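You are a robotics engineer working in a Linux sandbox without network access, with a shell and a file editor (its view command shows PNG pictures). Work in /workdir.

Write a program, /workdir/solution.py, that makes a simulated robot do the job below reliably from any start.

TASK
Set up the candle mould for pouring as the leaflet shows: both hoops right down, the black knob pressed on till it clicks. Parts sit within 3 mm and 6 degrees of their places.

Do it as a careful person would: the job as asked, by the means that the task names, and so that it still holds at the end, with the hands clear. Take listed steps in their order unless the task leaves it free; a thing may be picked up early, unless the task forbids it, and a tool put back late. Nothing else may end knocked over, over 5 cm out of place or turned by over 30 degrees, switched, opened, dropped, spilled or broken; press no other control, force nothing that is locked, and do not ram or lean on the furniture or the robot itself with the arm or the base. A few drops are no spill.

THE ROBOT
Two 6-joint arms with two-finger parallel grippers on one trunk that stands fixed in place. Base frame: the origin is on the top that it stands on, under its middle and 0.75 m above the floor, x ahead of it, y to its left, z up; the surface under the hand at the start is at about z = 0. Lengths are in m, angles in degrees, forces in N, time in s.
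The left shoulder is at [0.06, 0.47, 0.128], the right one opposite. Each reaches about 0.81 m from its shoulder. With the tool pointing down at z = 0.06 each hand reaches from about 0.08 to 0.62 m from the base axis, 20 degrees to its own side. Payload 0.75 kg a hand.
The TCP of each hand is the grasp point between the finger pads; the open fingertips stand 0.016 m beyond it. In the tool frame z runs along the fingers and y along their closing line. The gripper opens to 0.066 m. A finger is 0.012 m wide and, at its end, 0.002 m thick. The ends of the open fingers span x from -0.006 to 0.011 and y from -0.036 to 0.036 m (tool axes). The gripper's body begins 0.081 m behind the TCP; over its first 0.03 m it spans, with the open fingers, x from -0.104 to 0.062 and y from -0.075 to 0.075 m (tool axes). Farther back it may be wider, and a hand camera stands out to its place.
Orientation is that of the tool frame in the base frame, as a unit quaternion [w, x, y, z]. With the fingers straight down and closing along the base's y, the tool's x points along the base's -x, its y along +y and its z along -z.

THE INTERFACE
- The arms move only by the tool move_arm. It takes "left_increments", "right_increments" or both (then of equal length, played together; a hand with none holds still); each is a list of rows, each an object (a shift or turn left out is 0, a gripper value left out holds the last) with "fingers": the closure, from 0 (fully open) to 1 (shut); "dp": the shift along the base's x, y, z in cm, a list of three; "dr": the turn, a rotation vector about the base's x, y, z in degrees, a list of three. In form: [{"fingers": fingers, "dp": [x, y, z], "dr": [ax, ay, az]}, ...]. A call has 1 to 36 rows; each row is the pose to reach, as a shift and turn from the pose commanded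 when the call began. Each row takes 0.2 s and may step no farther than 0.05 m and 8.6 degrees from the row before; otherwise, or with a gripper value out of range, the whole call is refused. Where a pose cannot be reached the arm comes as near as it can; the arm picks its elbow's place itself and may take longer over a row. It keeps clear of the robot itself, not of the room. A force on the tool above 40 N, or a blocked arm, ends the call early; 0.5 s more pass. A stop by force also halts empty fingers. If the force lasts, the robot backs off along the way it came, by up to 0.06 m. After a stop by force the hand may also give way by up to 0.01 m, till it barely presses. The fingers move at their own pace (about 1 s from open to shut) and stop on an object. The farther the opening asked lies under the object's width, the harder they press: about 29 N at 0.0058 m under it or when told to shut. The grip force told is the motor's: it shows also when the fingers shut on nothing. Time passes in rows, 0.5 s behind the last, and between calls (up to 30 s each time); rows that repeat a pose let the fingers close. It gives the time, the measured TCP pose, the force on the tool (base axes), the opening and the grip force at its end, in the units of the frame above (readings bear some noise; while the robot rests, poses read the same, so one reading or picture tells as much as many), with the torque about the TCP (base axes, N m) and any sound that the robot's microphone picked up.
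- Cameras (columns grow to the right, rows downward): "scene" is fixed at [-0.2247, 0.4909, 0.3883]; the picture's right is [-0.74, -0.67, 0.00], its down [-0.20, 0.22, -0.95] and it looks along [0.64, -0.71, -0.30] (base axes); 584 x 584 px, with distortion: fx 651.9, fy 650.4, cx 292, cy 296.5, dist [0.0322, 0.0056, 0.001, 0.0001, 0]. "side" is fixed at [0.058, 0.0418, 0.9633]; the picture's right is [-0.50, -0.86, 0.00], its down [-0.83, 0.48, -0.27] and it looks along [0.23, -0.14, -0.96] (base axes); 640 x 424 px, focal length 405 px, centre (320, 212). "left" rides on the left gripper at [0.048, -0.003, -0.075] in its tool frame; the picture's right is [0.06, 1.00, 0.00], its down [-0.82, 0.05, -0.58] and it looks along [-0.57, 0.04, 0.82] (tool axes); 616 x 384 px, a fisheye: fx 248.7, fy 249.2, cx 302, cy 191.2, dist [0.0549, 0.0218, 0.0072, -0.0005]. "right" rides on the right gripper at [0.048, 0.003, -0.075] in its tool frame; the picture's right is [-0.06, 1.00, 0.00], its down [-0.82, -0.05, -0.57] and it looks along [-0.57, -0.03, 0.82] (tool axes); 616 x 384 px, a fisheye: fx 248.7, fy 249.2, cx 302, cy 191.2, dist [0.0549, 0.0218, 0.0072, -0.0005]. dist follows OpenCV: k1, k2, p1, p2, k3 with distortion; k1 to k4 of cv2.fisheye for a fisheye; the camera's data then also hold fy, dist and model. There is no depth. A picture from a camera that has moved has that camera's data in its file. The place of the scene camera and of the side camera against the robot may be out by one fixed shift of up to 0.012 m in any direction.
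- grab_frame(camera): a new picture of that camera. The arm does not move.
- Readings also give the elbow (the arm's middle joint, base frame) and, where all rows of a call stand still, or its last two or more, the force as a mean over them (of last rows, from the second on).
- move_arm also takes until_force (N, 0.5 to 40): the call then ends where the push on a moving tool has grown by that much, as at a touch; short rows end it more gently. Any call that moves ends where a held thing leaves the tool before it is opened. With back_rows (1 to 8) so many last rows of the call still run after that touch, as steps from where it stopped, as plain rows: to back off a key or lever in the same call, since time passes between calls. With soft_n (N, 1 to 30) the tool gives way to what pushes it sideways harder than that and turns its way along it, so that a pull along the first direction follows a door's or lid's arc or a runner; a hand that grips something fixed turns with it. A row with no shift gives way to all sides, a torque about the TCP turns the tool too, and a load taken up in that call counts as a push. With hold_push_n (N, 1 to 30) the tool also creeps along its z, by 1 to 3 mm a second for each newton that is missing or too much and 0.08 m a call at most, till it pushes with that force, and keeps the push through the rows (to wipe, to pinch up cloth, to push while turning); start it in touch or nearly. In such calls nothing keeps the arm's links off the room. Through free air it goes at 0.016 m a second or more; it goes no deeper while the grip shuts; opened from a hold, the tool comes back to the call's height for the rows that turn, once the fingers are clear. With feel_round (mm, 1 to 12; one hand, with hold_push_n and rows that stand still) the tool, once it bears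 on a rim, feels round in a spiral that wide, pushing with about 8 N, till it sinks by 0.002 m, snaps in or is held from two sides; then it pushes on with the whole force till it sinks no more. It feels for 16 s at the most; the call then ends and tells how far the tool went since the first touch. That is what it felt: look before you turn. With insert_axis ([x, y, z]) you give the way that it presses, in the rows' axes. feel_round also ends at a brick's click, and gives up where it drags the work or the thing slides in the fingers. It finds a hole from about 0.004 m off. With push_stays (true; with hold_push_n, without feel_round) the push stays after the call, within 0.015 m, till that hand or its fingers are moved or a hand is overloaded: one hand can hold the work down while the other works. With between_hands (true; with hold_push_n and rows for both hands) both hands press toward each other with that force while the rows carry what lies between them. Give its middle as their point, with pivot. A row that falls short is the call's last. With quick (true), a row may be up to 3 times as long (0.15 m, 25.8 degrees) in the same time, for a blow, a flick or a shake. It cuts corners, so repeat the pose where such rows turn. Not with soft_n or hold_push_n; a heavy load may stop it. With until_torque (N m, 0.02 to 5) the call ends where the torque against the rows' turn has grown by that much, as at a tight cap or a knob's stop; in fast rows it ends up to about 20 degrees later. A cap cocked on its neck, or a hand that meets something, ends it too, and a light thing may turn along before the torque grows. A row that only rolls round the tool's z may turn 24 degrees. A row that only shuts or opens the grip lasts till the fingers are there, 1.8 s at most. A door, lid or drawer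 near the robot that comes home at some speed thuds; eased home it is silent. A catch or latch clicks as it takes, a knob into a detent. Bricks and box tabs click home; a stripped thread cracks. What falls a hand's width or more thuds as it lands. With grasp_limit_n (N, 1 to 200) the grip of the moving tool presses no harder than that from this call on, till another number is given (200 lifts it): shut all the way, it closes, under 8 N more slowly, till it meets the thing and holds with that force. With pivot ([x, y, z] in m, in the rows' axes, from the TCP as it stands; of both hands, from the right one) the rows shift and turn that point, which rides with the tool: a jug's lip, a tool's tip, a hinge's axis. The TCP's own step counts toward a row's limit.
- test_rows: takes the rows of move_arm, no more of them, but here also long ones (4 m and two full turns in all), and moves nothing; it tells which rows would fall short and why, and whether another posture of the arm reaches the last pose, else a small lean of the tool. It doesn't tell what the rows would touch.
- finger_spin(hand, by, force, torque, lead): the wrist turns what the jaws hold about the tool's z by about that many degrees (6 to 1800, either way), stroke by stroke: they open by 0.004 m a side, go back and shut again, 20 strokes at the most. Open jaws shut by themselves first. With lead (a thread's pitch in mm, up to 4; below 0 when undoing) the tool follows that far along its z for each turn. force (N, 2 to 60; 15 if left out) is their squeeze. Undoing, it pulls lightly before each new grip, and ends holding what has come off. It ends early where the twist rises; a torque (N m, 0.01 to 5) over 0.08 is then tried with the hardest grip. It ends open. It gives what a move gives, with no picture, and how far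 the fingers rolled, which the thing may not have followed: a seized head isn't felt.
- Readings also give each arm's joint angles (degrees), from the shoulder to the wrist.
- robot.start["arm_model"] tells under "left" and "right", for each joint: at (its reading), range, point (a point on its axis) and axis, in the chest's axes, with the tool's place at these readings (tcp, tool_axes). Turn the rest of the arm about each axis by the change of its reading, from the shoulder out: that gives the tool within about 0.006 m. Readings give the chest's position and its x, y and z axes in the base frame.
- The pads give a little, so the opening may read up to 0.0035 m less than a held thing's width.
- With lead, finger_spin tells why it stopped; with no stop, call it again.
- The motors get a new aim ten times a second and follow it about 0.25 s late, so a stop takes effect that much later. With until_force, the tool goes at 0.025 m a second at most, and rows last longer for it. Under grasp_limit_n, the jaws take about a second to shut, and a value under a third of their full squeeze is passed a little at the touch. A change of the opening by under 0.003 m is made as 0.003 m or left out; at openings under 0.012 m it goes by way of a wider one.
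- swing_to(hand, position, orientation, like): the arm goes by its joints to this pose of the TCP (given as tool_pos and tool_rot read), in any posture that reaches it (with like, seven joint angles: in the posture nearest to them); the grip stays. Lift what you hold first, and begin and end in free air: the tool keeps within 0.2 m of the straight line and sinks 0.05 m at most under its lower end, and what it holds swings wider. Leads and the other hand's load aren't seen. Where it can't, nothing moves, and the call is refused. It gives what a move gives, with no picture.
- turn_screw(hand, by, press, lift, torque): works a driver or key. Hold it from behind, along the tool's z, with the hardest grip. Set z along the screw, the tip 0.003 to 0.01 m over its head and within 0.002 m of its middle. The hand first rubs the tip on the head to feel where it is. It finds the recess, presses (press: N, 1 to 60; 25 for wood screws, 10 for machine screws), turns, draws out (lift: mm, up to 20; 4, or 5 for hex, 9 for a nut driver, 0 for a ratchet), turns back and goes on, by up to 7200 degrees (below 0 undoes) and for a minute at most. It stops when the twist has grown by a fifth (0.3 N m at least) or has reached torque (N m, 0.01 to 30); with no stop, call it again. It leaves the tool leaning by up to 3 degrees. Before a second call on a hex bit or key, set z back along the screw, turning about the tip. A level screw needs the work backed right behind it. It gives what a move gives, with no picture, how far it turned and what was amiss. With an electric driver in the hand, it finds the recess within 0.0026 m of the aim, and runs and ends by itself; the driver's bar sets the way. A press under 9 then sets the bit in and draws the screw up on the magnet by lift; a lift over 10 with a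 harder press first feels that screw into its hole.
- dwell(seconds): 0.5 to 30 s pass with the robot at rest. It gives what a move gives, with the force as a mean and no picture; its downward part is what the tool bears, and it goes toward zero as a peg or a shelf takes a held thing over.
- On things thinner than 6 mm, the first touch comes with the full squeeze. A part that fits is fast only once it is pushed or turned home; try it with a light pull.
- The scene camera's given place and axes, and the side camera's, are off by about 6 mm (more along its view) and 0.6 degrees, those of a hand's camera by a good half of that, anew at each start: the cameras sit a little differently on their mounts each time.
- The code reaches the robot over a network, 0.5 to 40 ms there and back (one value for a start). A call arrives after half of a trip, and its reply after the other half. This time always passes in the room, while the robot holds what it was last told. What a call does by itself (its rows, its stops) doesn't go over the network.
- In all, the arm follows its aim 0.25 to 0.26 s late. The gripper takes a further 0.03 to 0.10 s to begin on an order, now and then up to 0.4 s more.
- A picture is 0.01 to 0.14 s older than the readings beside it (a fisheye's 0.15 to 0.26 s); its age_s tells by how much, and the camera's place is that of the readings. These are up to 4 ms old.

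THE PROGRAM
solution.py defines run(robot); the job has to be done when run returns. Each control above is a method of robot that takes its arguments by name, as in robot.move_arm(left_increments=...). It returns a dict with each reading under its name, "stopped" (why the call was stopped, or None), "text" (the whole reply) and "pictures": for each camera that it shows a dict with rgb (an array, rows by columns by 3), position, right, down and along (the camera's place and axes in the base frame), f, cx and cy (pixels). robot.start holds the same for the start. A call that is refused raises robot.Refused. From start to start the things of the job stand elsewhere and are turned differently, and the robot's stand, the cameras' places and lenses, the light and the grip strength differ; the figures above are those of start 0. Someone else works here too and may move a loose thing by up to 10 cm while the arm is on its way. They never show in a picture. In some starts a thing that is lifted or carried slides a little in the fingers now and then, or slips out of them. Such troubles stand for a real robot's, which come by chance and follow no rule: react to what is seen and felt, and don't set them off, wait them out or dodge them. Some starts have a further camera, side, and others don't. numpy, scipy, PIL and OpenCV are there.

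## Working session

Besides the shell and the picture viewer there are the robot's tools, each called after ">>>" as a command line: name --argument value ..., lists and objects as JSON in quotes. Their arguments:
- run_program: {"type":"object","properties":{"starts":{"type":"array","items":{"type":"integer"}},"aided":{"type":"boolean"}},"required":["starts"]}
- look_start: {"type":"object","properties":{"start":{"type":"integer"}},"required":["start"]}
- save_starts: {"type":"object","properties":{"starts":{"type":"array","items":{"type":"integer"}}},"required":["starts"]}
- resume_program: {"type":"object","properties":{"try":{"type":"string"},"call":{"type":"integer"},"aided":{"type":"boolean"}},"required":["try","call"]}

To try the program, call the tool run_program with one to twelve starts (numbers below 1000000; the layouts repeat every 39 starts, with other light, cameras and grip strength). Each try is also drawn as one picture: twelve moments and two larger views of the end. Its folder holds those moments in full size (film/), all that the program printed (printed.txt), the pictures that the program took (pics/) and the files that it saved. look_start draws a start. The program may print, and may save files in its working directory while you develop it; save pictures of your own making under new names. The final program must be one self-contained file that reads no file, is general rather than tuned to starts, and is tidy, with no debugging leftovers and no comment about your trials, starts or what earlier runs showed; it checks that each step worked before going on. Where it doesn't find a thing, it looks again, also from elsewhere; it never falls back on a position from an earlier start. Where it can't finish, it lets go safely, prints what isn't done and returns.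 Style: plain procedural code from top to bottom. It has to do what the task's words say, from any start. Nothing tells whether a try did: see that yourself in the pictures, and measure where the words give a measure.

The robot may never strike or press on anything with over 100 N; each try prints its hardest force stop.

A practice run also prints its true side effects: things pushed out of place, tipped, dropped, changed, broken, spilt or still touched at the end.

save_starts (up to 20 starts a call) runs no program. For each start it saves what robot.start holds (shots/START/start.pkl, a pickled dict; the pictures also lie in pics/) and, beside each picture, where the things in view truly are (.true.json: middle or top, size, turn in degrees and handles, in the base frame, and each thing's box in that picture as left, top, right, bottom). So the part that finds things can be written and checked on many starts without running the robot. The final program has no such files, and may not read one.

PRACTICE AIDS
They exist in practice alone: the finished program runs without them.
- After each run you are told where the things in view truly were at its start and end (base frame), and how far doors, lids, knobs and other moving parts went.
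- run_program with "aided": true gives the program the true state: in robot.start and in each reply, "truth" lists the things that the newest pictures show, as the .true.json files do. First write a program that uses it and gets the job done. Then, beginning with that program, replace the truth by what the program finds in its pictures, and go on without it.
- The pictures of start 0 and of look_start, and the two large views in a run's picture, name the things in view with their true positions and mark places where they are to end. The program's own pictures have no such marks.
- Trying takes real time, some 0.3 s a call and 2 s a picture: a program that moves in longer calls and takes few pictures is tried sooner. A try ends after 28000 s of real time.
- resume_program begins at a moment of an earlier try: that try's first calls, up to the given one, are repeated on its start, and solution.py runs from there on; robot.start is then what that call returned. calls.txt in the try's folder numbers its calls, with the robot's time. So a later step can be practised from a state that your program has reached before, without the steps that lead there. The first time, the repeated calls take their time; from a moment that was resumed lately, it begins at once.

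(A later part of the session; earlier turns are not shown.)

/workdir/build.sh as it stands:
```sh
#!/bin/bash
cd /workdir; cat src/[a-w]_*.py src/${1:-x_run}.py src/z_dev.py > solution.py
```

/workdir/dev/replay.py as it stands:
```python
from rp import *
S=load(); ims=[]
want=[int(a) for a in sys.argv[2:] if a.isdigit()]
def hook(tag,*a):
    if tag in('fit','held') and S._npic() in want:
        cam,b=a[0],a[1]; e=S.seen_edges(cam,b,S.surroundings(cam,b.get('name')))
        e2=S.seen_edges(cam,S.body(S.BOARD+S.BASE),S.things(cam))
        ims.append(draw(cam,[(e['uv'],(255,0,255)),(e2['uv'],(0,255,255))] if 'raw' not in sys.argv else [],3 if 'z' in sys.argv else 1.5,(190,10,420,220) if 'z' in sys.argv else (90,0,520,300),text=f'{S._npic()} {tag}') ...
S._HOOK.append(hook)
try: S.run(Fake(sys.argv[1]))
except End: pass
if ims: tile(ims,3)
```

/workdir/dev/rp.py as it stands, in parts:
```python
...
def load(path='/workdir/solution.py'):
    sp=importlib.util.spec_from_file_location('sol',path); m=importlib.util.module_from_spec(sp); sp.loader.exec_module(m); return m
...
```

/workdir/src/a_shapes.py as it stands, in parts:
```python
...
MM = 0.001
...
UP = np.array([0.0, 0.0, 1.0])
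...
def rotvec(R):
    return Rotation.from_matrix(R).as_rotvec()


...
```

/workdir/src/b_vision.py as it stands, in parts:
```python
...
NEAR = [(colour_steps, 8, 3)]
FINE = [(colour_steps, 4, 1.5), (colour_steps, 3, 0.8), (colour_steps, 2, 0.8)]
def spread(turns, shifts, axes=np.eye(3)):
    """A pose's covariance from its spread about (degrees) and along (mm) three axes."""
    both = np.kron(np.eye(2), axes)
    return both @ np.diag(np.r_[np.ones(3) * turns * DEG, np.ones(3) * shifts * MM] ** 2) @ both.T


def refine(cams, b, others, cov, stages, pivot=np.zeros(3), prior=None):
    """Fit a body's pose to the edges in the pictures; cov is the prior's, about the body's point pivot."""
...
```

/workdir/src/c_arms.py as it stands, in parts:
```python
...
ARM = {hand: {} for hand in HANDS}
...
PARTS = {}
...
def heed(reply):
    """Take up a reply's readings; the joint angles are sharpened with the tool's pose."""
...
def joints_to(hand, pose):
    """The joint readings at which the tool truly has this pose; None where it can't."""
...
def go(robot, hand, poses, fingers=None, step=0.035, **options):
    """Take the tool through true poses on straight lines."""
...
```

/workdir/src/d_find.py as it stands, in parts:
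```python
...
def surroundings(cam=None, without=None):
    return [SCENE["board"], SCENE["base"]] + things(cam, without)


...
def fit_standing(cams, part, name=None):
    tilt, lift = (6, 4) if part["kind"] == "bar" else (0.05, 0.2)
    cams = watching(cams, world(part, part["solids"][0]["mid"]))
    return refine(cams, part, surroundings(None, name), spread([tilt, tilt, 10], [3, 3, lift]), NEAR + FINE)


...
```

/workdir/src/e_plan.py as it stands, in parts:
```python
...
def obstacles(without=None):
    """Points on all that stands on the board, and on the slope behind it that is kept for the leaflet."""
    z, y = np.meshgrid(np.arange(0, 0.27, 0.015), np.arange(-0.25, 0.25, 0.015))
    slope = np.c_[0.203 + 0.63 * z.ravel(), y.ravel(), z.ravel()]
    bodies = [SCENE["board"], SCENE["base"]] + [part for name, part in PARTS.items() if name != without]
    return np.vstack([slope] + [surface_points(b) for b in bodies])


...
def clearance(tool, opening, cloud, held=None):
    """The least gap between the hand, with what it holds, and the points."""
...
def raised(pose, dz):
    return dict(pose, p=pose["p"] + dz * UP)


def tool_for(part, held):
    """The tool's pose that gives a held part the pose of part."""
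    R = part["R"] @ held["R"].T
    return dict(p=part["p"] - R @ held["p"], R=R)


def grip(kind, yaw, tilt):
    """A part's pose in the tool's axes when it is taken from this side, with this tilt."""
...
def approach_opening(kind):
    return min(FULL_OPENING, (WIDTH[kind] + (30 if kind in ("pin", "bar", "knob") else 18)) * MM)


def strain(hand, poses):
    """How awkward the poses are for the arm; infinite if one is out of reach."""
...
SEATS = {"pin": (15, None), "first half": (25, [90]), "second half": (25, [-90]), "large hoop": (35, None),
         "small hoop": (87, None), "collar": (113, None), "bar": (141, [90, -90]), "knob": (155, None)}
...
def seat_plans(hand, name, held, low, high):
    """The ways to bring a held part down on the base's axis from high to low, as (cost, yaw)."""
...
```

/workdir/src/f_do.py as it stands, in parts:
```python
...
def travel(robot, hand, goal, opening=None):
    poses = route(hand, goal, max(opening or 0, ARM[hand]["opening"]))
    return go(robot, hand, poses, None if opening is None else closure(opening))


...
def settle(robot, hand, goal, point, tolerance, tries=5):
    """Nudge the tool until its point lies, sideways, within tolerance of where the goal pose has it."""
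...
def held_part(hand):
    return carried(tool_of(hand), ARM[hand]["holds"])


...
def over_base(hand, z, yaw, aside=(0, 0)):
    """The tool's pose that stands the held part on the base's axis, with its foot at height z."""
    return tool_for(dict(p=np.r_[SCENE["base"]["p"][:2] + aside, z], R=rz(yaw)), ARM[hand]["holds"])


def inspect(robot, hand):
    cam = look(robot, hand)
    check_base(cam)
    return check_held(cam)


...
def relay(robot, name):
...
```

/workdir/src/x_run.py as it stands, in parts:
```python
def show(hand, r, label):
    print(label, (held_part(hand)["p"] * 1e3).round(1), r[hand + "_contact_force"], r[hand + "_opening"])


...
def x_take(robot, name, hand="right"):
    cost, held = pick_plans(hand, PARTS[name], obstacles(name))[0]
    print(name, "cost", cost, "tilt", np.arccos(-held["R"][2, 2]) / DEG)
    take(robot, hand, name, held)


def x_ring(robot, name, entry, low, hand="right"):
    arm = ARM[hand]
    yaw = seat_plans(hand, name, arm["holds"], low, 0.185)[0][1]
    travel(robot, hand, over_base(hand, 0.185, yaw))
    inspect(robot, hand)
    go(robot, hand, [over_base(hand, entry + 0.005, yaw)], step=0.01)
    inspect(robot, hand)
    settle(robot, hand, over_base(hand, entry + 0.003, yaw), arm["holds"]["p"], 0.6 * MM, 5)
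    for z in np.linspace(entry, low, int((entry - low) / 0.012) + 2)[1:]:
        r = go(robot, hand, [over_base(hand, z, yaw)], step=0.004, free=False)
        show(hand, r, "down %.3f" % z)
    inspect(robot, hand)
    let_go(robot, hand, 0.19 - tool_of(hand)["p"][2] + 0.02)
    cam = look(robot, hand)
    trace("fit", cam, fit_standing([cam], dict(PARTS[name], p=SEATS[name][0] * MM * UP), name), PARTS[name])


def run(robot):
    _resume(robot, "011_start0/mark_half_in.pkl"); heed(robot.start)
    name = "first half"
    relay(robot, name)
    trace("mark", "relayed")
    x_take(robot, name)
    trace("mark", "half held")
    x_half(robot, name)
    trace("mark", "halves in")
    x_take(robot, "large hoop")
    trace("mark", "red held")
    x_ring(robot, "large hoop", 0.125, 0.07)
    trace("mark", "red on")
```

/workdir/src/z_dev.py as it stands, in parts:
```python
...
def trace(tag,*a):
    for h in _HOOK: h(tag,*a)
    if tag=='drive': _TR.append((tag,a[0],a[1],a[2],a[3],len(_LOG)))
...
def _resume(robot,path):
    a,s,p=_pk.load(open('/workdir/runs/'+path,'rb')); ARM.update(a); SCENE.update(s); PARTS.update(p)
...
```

>>> resume_program --try "011_start0" --call 62

```text
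start 0: the program ran to its end; ended at 262 s after 66 calls; force stops 0; side effects: none; picture: runs/012_start0/film.png
truly, at the start (base frame, m): wick pin middle [0.486, -0.127, 0.087], turned 5.0 degrees; mould half middle [0.293, 0.003, 0.059], turned -43.0 degrees; mould half middle [0.254, 0.129, 0.059], turned -46.0 degrees; large hoop middle [0.222, -0.214, 0.017], turned 58.0 degrees; small hoop middle [0.319, -0.229, 0.017], turned 71.0 degrees; pouring collar middle [0.499, -0.246, 0.023], turned 115.0 degrees; centring bar middle [0.448, -0.342, 0.016], turned -111.0 degrees; wick knob middle [0.396, 0.182, 0.02], turned 13.0 degrees; mould base middle [0.365, -0.115, 0.022], turned -90.0 degrees; mould kit board middle [0.385, -0.115, 0.011], turned -90.0 degrees; mould leaflet middle [0.669, -0.105, 0.133], turned -91.0 degrees
truly, at the end (base frame, m): wick pin middle [0.365, -0.115, 0.093], turned 12.0 degrees; mould half middle [0.365, -0.126, 0.075], turned -89.0 degrees; mould half middle [0.365, -0.103, 0.075], turned 91.0 degrees; large hoop middle [0.365, -0.114, 0.043], turned 69.0 degrees; small hoop middle [0.319, -0.229, 0.017], turned 72.0 degrees; pouring collar middle [0.499, -0.246, 0.023], turned 115.0 degrees; centring bar middle [0.448, -0.342, 0.016], turned -111.0 degrees; wick knob middle [0.396, 0.182, 0.02], turned 13.0 degrees; mould base middle [0.365, -0.115, 0.022], turned -90.0 degrees; mould kit board middle [0.385, -0.115, 0.011], turned -90.0 degrees; tea towel middle [0.422, 0.5, 0.003], its own corners [[0.536, 0.667, 0.001], [0.531, 0.665, 0.003], [0.532, 0.658, 0.004], [0.532, 0.654, 0.006]], 26% lying open; mould leaflet middle [0.669, -0.105, 0.133], turned -91.0 degrees
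.12   0.12   0.009]
  held pic4 first half 0.67/239 at (-120.8 118.2 22.2) axis (0.1 0.0) change (0.1 -0.1 -0.1) (0.1 0.1 0.0)
put [-0.1208  0.1187  0.009 ]
  fit pic5 first half 0.63/190 (-121.2 119.2 8.8) moved (-0.4 0.5 -0.1) (0.2 -0.0 0.1)
== relayed (call 19)
first half cost 0.0293548506177235 tilt 0.0
  fit pic6 first half 0.49/140 (-121.3 119.6 8.8) moved (-0.1 0.4 -0.0) (0.0 -0.0 -1.0)
  settle 0 (-0.2 0.0 -1.1)
  fit pic7 first half 0.56/196 (-121.2 119.6 8.9) moved (0.1 0.0 0.1) (0.0 -0.0 0.3)
opening 0.0407 28.9
  held pic8 first half 0.61/195 at (-121.8 119.8 27.3) axis (-0.1 -0.2) change (0.2 -0.2 -0.7) (0.2 -0.2 -0.3)
== half held (call 27)
  base 0.51/103 (0.2 0.5 -0.0)
  held pic9 first half 0.64/203 at (3.4 55.6 44.5) axis (-0.3 -0.1) change (-0.2 -0.0 0.1) (-0.0 0.0 -0.5)
  base 0.54/134 (-0.2 0.3 -0.0)
  held pic10 first half 0.58/183 at (0.8 6.5 38.3) axis (0.0 0.2) change (0.0 -0.1 -0.2) (0.1 -0.1 0.1)
  settle 4 (-0.4 0.4 -0.7)
down [ 0.8  0.7 25.7] [3.8, 3.9, 2.8] 0.0407
  base 0.60/157 (0.0 0.0 -0.0)
  held pic11 first half 0.61/182 at (0.3 0.2 25.8) axis (0.1 0.2) change (-0.5 -0.5 -0.0) (0.3 -0.2 0.9)
  fit pic12 first half 0.58/146 (-0.1 -0.0 25.7) moved (-0.4 -0.2 -0.0) (-0.0 0.0 -0.2)
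== halves in (call 42)
large hoop cost 0.03338471970717696 tilt 0.0
  fit pic13 large hoop 0.86/340 (-142.9 -99.2 9.5) moved (0.1 -0.6 0.0) (-0.0 -0.0 -0.6)
  settle 0 (-0.4 0.7 0.5)
  fit pic14 large hoop 0.79/463 (-142.5 -99.4 9.6) moved (0.4 -0.2 0.1) (-0.0 -0.0 -0.2)
opening 0.0559 28.2
  held pic15 large hoop 0.76/423 at (-142.2 -99.7 29.1) axis (-0.1 0.3) change (-1.1 -0.6 0.2) (0.2 -0.1 -0.1)
== red held (call 51)
  base 0.45/93 (-0.1 -0.3 -0.0)
  held pic16 large hoop 0.80/443 at (2.2 1.5 185.2) axis (-0.1 -0.3) change (0.0 -0.0 -0.0) (-0.0 0.0 0.0)
  base 0.49/103 (-0.0 0.1 0.0)
  held pic17 large hoop 0.79/430 at (0.5 -0.7 131.8) axis (-0.1 -0.2) change (0.1 0.0 -0.0) (0.0 0.1 -0.0)
  settle 2 (0.5 -0.1 -0.4)
down 0.114 [ -0.8   0.6 114.5] [0.2, 0.2, 0.1] 0.0559
down 0.103 [ -0.9  -0.4 103.1] [-1.8, -3.6, -2.0] 0.0559
down 0.092 [-0.3  0.1 91.6] [1.0, 0.1, -0.7] 0.0559
down 0.081 [ 0.5  1.1 81.1] [5.7, 6.7, 0.8] 0.0559
down 0.070 [ 0.1  0.5 71. ] [0.2, -0.8, -0.5] 0.0559
  base 0.53/125 (-0.1 -0.4 0.0)
  held pic18 large hoop 0.72/177 at (0.3 0.8 70.9) axis (0.0 -0.2) change (-0.1 0.0 0.1) (-0.2 -0.2 0.0)
  fit pic19 large hoop 0.73/71 (0.4 1.0 35.0) moved (0.1 0.2 -35.9) (0.0 -0.0 0.1)
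== red on (call 66)
cpu 3 s, calls 66, pictures 19
```

```bash
cd /workdir && python3 - <<'EOF'
s=open('src/x_run.py').read()
s=s[:s.index('def run(')]+'''def run(robot):
    _resume(robot, "012_start0/mark_red_on.pkl"); heed(robot.start)
    PARTS["large hoop"]["p"] = 0.035 * UP
    for name, entry, low in (("small hoop", 0.125, 0.083), ("collar", 0.125, 0.11), ("bar", 0.171, 0.138)):
        x_take(robot, name)
        trace("mark", name + " held")
        x_ring(robot, name, entry, low)
        trace("mark", name + " on")
    relay(robot, "knob")
    x_take(robot, "knob")
    trace("mark", "knob held")
'''
s=s.replace('''    trace("fit", cam, fit_standing([cam], dict(PARTS[name], p=SEATS[name][0] * MM * UP), name), PARTS[name])''','''    trace("fit", cam, refine([cam], PARTS[name], surroundings(cam, name), spread(3, 2), NEAR + FINE), PARTS[name])''')
open('src/x_run.py','w').write(s)
EOF
./build.sh; tail -1 runs/012_start0/calls.txt
```

```text
128 262.2 s grab_frame
```

>>> resume_program --try "012_start0" --call 128

```text
start 0: the program ran to its end; ended at 343 s after 46 calls; force stops 0; side effects: none; picture: runs/013_start0/film.png
truly, at the start (base frame, m): wick pin middle [0.486, -0.127, 0.087], turned 5.0 degrees; mould half middle [0.293, 0.003, 0.059], turned -43.0 degrees; mould half middle [0.254, 0.129, 0.059], turned -46.0 degrees; large hoop middle [0.222, -0.214, 0.017], turned 58.0 degrees; small hoop middle [0.319, -0.229, 0.017], turned 71.0 degrees; pouring collar middle [0.499, -0.246, 0.023], turned 115.0 degrees; centring bar middle [0.448, -0.342, 0.016], turned -111.0 degrees; wick knob middle [0.396, 0.182, 0.02], turned 13.0 degrees; mould base middle [0.365, -0.115, 0.022], turned -90.0 degrees; mould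 kit board middle [0.385, -0.115, 0.011], turned -90.0 degrees; mould leaflet middle [0.669, -0.105, 0.133], turned -91.0 degrees
truly, at the end (base frame, m): wick pin middle [0.365, -0.115, 0.093], turned 12.0 degrees; mould half middle [0.366, -0.126, 0.075], turned -89.0 degrees; mould half middle [0.365, -0.103, 0.075], turned 91.0 degrees; large hoop middle [0.365, -0.114, 0.043], turned 69.0 degrees; small hoop middle [0.365, -0.114, 0.095], turned 158.0 degrees; pouring collar middle [0.365, -0.115, 0.127], turned 162.0 degrees; centring bar middle [0.448, -0.342, 0.016], turned -111.0 degrees; wick knob middle [0.396, 0.182, 0.02], turned 13.0 degrees; mould base middle [0.365, -0.115, 0.022], turned -90.0 degrees; mould kit board middle [0.385, -0.115, 0.011], turned -90.0 degrees; tea towel middle [0.422, 0.5, 0.003], its own corners [[0.536, 0.667, 0.001], [0.531, 0.665, 0.003], [0.532, 0.658, 0.004], [0.532, 0.654, 0.006]], 26% lying open; mould leaflet middle [0.669, -0.105, 0.133], turned -91.0 degrees
.6 -0.2)
  fit pic2 small hoop 0.26/143 (-45.8 -114.1 9.1) moved (0.2 -0.1 0.1) (0.0 0.0 -3.7)
opening 0.0521 29.3
  held pic3 small hoop 0.40/208 at (-45.8 -114.2 29.2) axis (0.1 -0.3) change (-0.2 -0.1 0.6) (-0.1 0.2 -0.0)
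== small hoop held (call 9)
  base 0.51/81 (-0.4 -0.1 0.0)
  held pic4 small hoop 0.42/220 at (-0.5 0.6 180.8) axis (0.3 0.2) change (-0.0 0.1 0.1) (-0.0 -0.0 -0.0)
  base 0.53/88 (-0.1 -0.2 0.0)
  held pic5 small hoop 0.41/206 at (0.3 -0.3 130.3) axis (0.0 0.1) change (-0.0 -0.0 0.1) (-0.1 0.0 -0.0)
  settle 1 (-0.0 0.2 0.3)
down 0.115 [  0.6  -0.6 115.2] [-0.7, -0.6, -1.6] 0.0521
down 0.104 [7.00e-01 1.00e-01 1.06e+02] [-0.8, -1.9, -1.0] 0.0521
down 0.093 [ 0.7  0.8 94.8] [2.9, 3.4, 0.2] 0.0521
down 0.083 [ 0.5  0.6 85.7] [1.4, 1.3, 1.8] 0.0521
  held pic6 small hoop 0.49/118 at (0.5 0.8 86.2) axis (-0.2 -0.8) change (-0.0 0.1 -0.5) (-0.4 -0.4 -0.0)
  fit pic7 small hoop 0.53/66 (1.1 1.4 86.7) moved (0.6 0.6 0.5) (-1.1 -0.4 -0.0)
== small hoop on (call 23)
collar cost 0.045675165835173476 tilt 0.0
  fit pic8 collar 0.55/186 (134.1 -130.5 9.2) moved (0.3 0.8 0.1) (-0.0 0.0 -12.1)
  settle 3 (-0.3 0.6 -0.2)
  fit pic9 collar 0.30/160 (134.2 -130.4 9.2) moved (0.0 0.1 0.0) (-0.0 -0.0 0.6)
opening 0.0536 29.2
  held pic10 collar 0.66/342 at (134.7 -131.1 30.1) axis (-0.1 -0.1) change (0.2 -0.8 -1.0) (-0.0 0.2 0.0)
== collar held (call 34)
  base 0.54/79 (-0.4 -1.2 0.0)
  held pic11 collar 0.70/364 at (-1.0 -0.1 184.4) axis (0.2 0.2) change (0.0 0.0 -0.1) (0.0 0.0 -0.0)
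  base 0.52/81 (0.3 0.1 0.0)
  held pic12 collar 0.70/348 at (0.5 -0.6 130.9) axis (-0.3 -0.2) change (-0.0 -0.0 -0.0) (0.1 -0.0 0.0)
  settle 2 (-0.5 0.1 0.5)
down 0.117 [-1.000e-01 -1.000e-01  1.187e+02] [-1.9, -0.1, -1.5] 0.0536
down 0.110 [  0.5   0.  113.4] [1.7, 1.3, 2.7] 0.0536
  base 0.54/88 (0.1 -0.2 0.0)
  held pic13 collar 0.67/298 at (0.5 -0.1 113.6) axis (-0.2 0.2) change (0.1 -0.1 -0.2) (0.2 0.3 -0.0)
  fit pic14 collar 0.85/230 (-0.2 -0.5 114.5) moved (-0.7 -0.4 0.9) (-0.4 0.6 -0.0)
== collar on (call 46)
Traceback (most recent call last):
  File "solution.py", line 1358, in run
    try: _run(_Rec(robot))
         ~~~~^^^^^^^^^^^^^
  File "solution.py", line 1335, in run
    x_take(robot, name)
    ~~~~~~^^^^^^^^^^^^^
  File "solution.py", line 1309, in x_take
    cost, held = pick_plans(hand, PARTS[name], obstacles(name))[0]
                 ~~~~~~~~~~~~~~~~~~~~~~~~~~~~~~~~~~~~~~~~~~~~~~^^^
IndexError: list index out of range
cpu 2 s, calls 46, pictures 14
```

```bash
cd /workdir/dev && python3 replay.py 013_start0 1 2 3 7 9 14 z 2>&1| tail -1; python3 - <<'EOF'
from rp import *
S=load()
S._resume(None,'013_start0/mark_collar_on.pkl')
p=S.PARTS['bar']; print(p['p'],S.rotvec(p['R'])/S.DEG)
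cl=S.obstacles('bar')
for yaw in (0,np.pi):
    held=S.grip('bar',yaw,0)
    poses=[S.raised(S.tool_for(p,held),dz) for dz in (0,.02,.045)]
    print([None if (q:=S.joints_to('right',x)) is None else (q/S.DEG).round() for x in poses],S.strain('right',poses),[S.clearance(x,S.approach_opening('bar'),cl) for x in poses])
EOF
```

```text
cpu 3 s, calls 46, pictures 14
[ 0.08 -0.23  0.01] [ 0.44  2.95 67.79]
[array([ 18.,  21., 100.,   3.,  61., -50.]), array([ 18.,  19.,  99.,   3.,  64., -50.]), array([ 18.,  17.,  97.,   3.,  68., -50.])] 0.06529278698051921 [np.float64(0.0), np.float64(0.01170515403182694), np.float64(0.035)]
[array([ 17.,  20., 102.,   3.,  60., 129.]), array([ 17.,  18., 100.,   3.,  64., 129.]), array([ 17.,  16.,  98.,   3.,  68., 129.])] 0.42152280596580716 [np.float64(0.0), np.float64(0.011609286170693471), np.float64(0.035)]
```

View /workdir/pics/m.png

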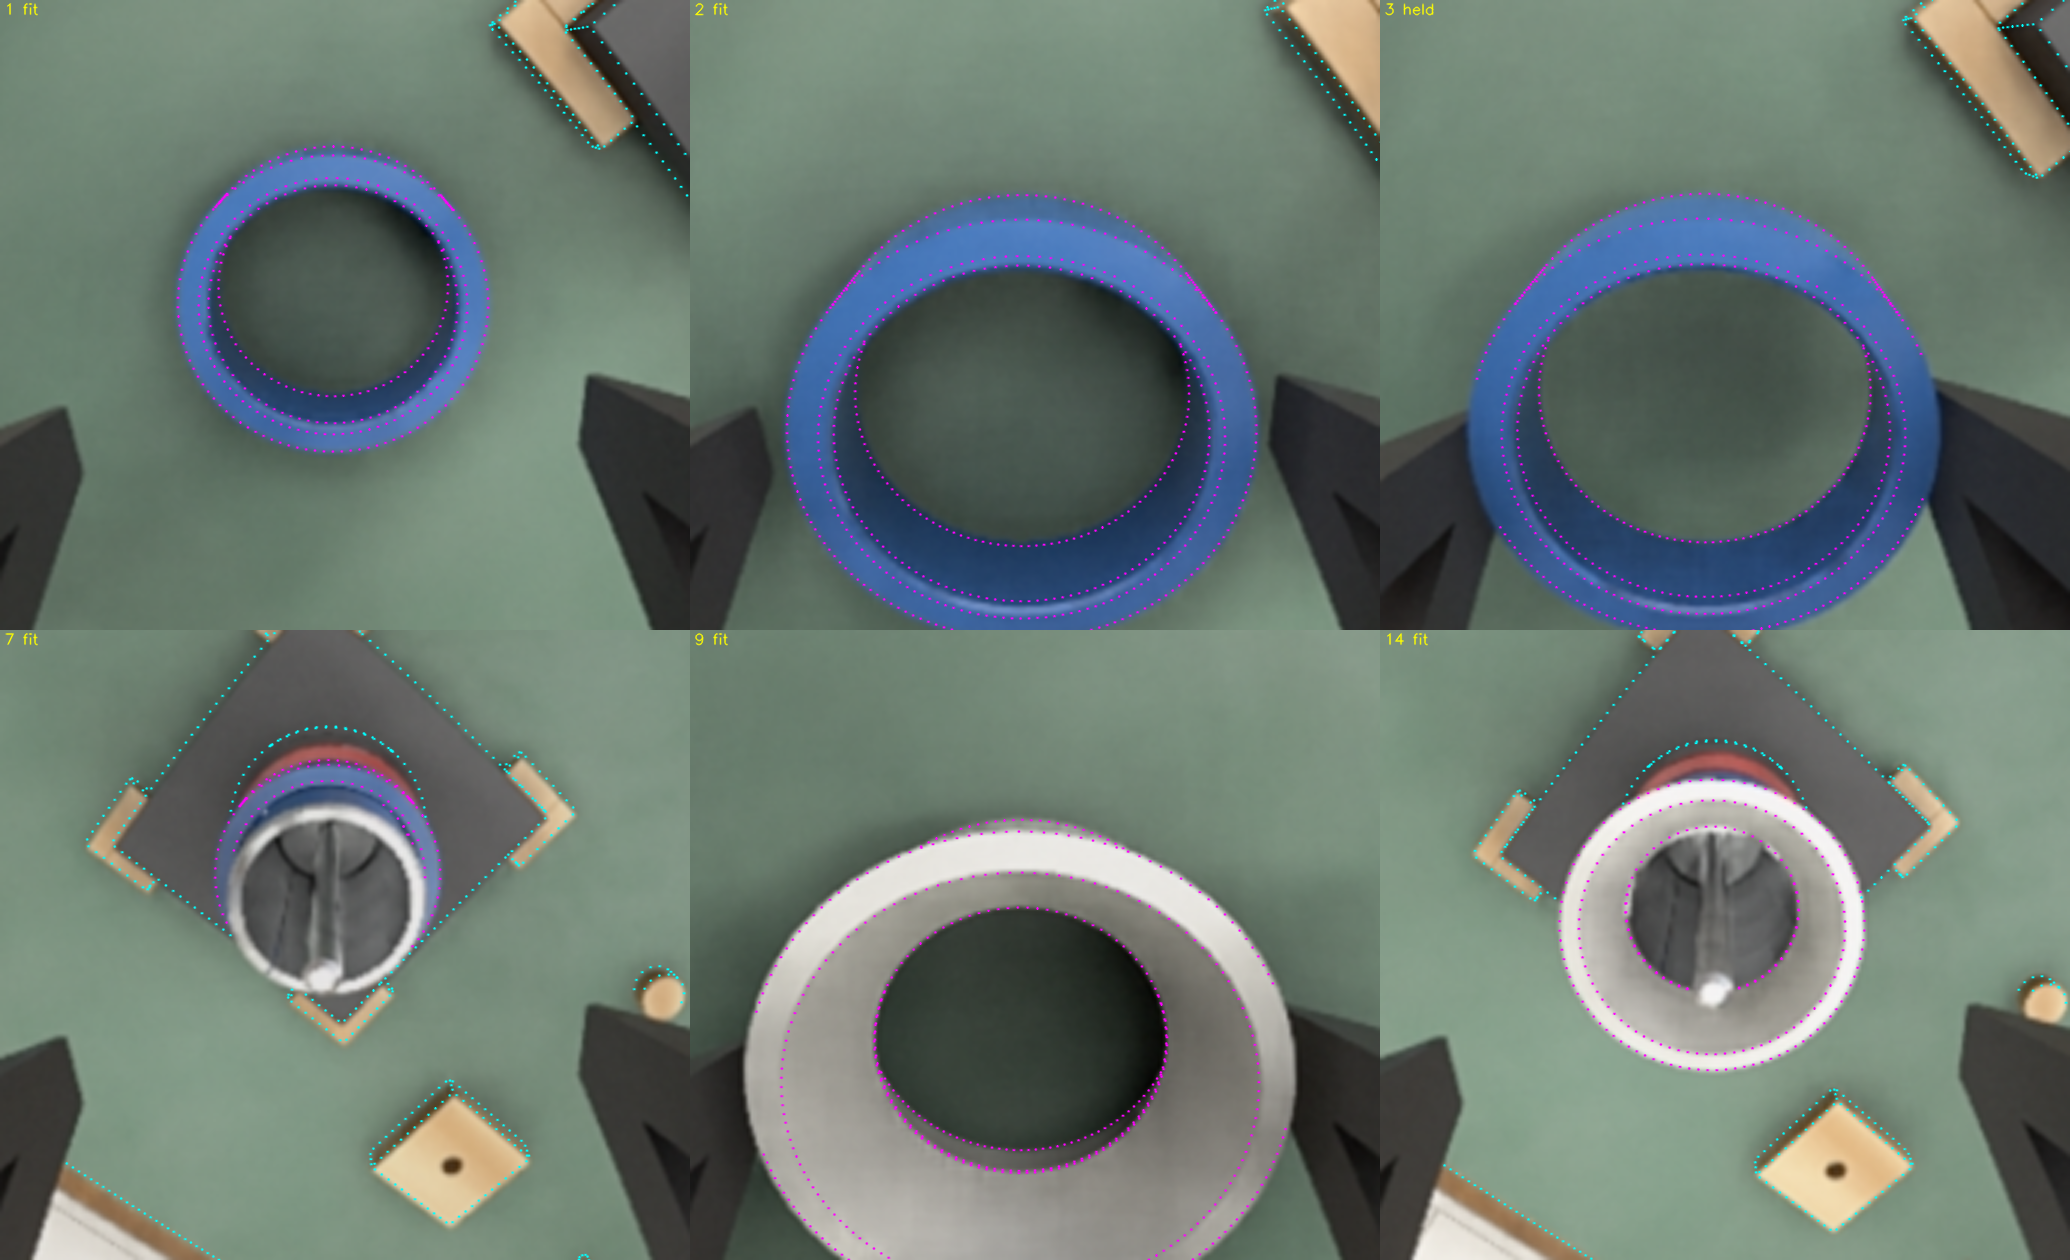

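```bash
cd /workdir && python3 - <<'EOF'
s=open('src/e_plan.py').read()
s=s.replace('''(30 if kind in ("pin", "bar", "knob") else 18)''','''(30 if kind == "pin" else 14)''')
open('src/e_plan.py','w').write(s)
s=open('src/x_run.py').read()
s=s[:s.index('def run(')]+'''def run(robot):
    _resume(robot, "013_start0/mark_collar_on.pkl"); heed(robot.start)
    for name, entry, low in (("bar", 0.171, 0.138),):
        x_take(robot, name)
        trace("mark", name + " held")
        x_ring(robot, name, entry, low)
        trace("mark", name + " on")
    relay(robot, "knob")
    x_take(robot, "knob")
    trace("mark", "knob held")
    hand, name = "right", "knob"
    arm = ARM[hand]
    yaw = seat_plans(hand, name, arm["holds"], 0.15, 0.185)[0][1]
    travel(robot, hand, over_base(hand, 0.185, yaw))
    inspect(robot, hand)
    settle(robot, hand, over_base(hand, 0.174, yaw), arm["holds"]["p"], 0.5 * MM, 6)
    trace("mark", "knob over")
    for z in (0.166, 0.16, 0.155, 0.15, 0.145, 0.14):
        r = go(robot, hand, [over_base(hand, z, yaw)], step=0.003, free=False)
        show(hand, r, "down %.3f" % z)
    inspect(robot, hand)
'''
s=s.replace("print(label, (held_part(hand)[\"p\"] * 1e3).round(1),","print(label, (held_part(hand)[\"p\"] * 1e3).round(1).tolist(),")
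open('src/x_run.py','w').write(s)
EOF
./build.sh; tail -1 runs/013_start0/calls.txt
```

```text
174 342.6 s grab_frame
```

>>> resume_program --try "013_start0" --call 174

```text
start 0: the program ran to its end; ended at 458 s after 61 calls; force stops 0; side effects: mould knob is still touched; picture: runs/014_start0/film.png
truly, at the start (base frame, m): wick pin middle [0.486, -0.127, 0.087], turned 5.0 degrees; mould half middle [0.293, 0.003, 0.059], turned -43.0 degrees; mould half middle [0.254, 0.129, 0.059], turned -46.0 degrees; large hoop middle [0.222, -0.214, 0.017], turned 58.0 degrees; small hoop middle [0.319, -0.229, 0.017], turned 71.0 degrees; pouring collar middle [0.499, -0.246, 0.023], turned 115.0 degrees; centring bar middle [0.448, -0.342, 0.016], turned -111.0 degrees; wick knob middle [0.396, 0.182, 0.02], turned 13.0 degrees; mould base middle [0.365, -0.115, 0.022], turned -90.0 degrees; mould kit board middle [0.385, -0.115, 0.011], turned -90.0 degrees; mould leaflet middle [0.669, -0.105, 0.133], turned -91.0 degrees
truly, at the end (base frame, m): wick pin middle [0.366, -0.114, 0.093], turned 11.0 degrees; mould half middle [0.366, -0.126, 0.075], turned -89.0 degrees; mould half middle [0.365, -0.103, 0.075], turned 91.0 degrees; large hoop middle [0.366, -0.114, 0.043], turned 69.0 degrees; small hoop middle [0.365, -0.114, 0.095], turned 159.0 degrees; pouring collar middle [0.366, -0.115, 0.127], turned 162.0 degrees; centring bar middle [0.366, -0.114, 0.148], turned -90.0 degrees; wick knob middle [0.366, -0.114, 0.168], turned -20.0 degrees; mould base middle [0.365, -0.115, 0.022], turned -90.0 degrees; mould kit board middle [0.385, -0.115, 0.011], turned -90.0 degrees; tea towel middle [0.422, 0.5, 0.003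], its own corners [[0.536, 0.667, 0.001], [0.531, 0.665, 0.003], [0.532, 0.658, 0.004], [0.532, 0.654, 0.006]], 26% lying open; mould leaflet middle [0.669, -0.105, 0.133], turned -91.0 degrees
0.61/134 at (83.1 -226.6 27.3) axis (0.5 -0.3) change (0.0 -1.3 -1.1) (0.4 0.1 0.0)
== bar held (call 8)
  base 0.49/66 (-0.0 0.1 0.0)
  held pic4 bar 0.58/130 at (-0.1 1.3 190.5) axis (-0.3 0.0) change (0.1 0.0 -0.4) (0.1 0.4 -0.1)
  base 0.49/67 (-0.8 -0.5 0.0)
  held pic5 bar 0.54/122 at (0.4 0.3 173.5) axis (0.1 -0.2) change (-0.1 -0.0 0.2) (-0.1 -0.2 -0.0)
  settle 5 (-0.2 1.1 0.6)
down 0.160 [-0.2, -1.5, 158.8] [-0.2, -0.4, -2.2] 0.0148
down 0.149 [-1.0, -1.7, 149.4] [-3.2, -4.2, -2.4] 0.0148
down 0.138 [0.0, -0.6, 140.5] [3.5, 2.7, 3.6] 0.0148
  base 0.52/81 (0.1 -0.3 0.0)
  held pic6 bar 0.58/112 at (-0.0 -0.8 140.6) axis (-0.3 0.4) change (0.2 -0.0 -0.2) (0.2 0.6 0.1)
  fit pic7 bar 0.61/98 (-0.3 -0.3 139.1) moved (-0.3 0.5 -1.6) (0.9 0.4 0.3)
== bar on (call 24)
  fit pic8 knob 0.80/85 (31.1 296.9 9.0) moved (-0.1 -0.5 0.0) (-0.0 0.0 -4.5)
  settle 0 (0.3 0.3 -1.0)
  fit pic9 knob 0.65/96 (31.2 296.7 9.1) moved (0.1 -0.2 0.1) (-0.0 0.0 -6.0)
opening 0.0186 29.0
  held pic10 knob 0.71/71 at (28.9 298.3 28.7) axis (0.5 -0.4) change (1.4 -0.6 -0.8) (0.0 0.3 0.1)
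relay 0.04512590239300379 [-0.12   0.12   0.009]
  held pic11 knob 0.71/71 at (-120.1 116.4 22.6) axis (-0.3 0.5) change (0.1 -0.1 -0.2) (-0.0 -0.1 -0.0)
put [-0.12    0.1185  0.0108]
  register pic12 0.71/343 (-0.4 1.1 -1.7)
  fit pic12 knob 0.76/79 (-120.1 118.5 9.0) moved (-0.1 0.0 -1.8) (0.3 0.1 -3.2)
knob cost 0.01773962758387782 tilt 0.0
  fit pic13 knob 0.62/68 (-120.1 118.9 9.0) moved (-0.0 0.4 -0.0) (-0.0 -0.0 -0.0)
  settle 0 (-0.1 0.5 1.4)
  fit pic14 knob 0.63/103 (-119.7 119.3 9.0) moved (0.4 0.4 0.0) (0.0 -0.0 0.2)
opening 0.0182 28.9
  register pic15 0.45/167 (-0.2 -0.4 -0.6)
  held pic15 knob 0.71/74 at (-120.6 117.6 29.7) axis (0.2 0.4) change (0.7 -0.0 0.1) (-0.1 0.2 0.0)
== knob held (call 49)
  base 0.53/67 (-0.3 -0.6 0.0)
  held pic16 knob 0.67/71 at (0.7 0.4 185.7) axis (-0.2 -0.4) change (-0.0 0.1 -0.1) (-0.1 -0.2 0.0)
  settle 3 (-0.4 0.2 0.1)
== knob over (call 54)
down 0.166 [0.4, -0.3, 167.5] [-1.8, -1.4, -1.5] 0.0182
down 0.160 [0.3, -0.4, 159.6] [0.3, 1.4, 0.4] 0.0182
down 0.155 [0.3, -0.3, 159.0] [1.8, 2.1, 3.7] 0.0182
  call 58 None ['heard: snap']
down 0.150 [0.4, 0.4, 157.4] [0.9, 1.4, 6.3] 0.0182
down 0.145 [1.3, 1.8, 157.2] [3.4, 3.5, 12.7] 0.0179
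down 0.140 [1.2, 1.8, 157.1] [0.6, 0.5, 11.5] 0.0179
  base 0.52/69 (-0.2 -0.1 0.0)
  held pic17 knob 0.59/63 at (0.7 1.3 157.8) axis (0.4 0.4) change (0.7 -0.0 -0.7) (0.1 2.8 -0.0)
cpu 3 s, calls 61, pictures 17
```

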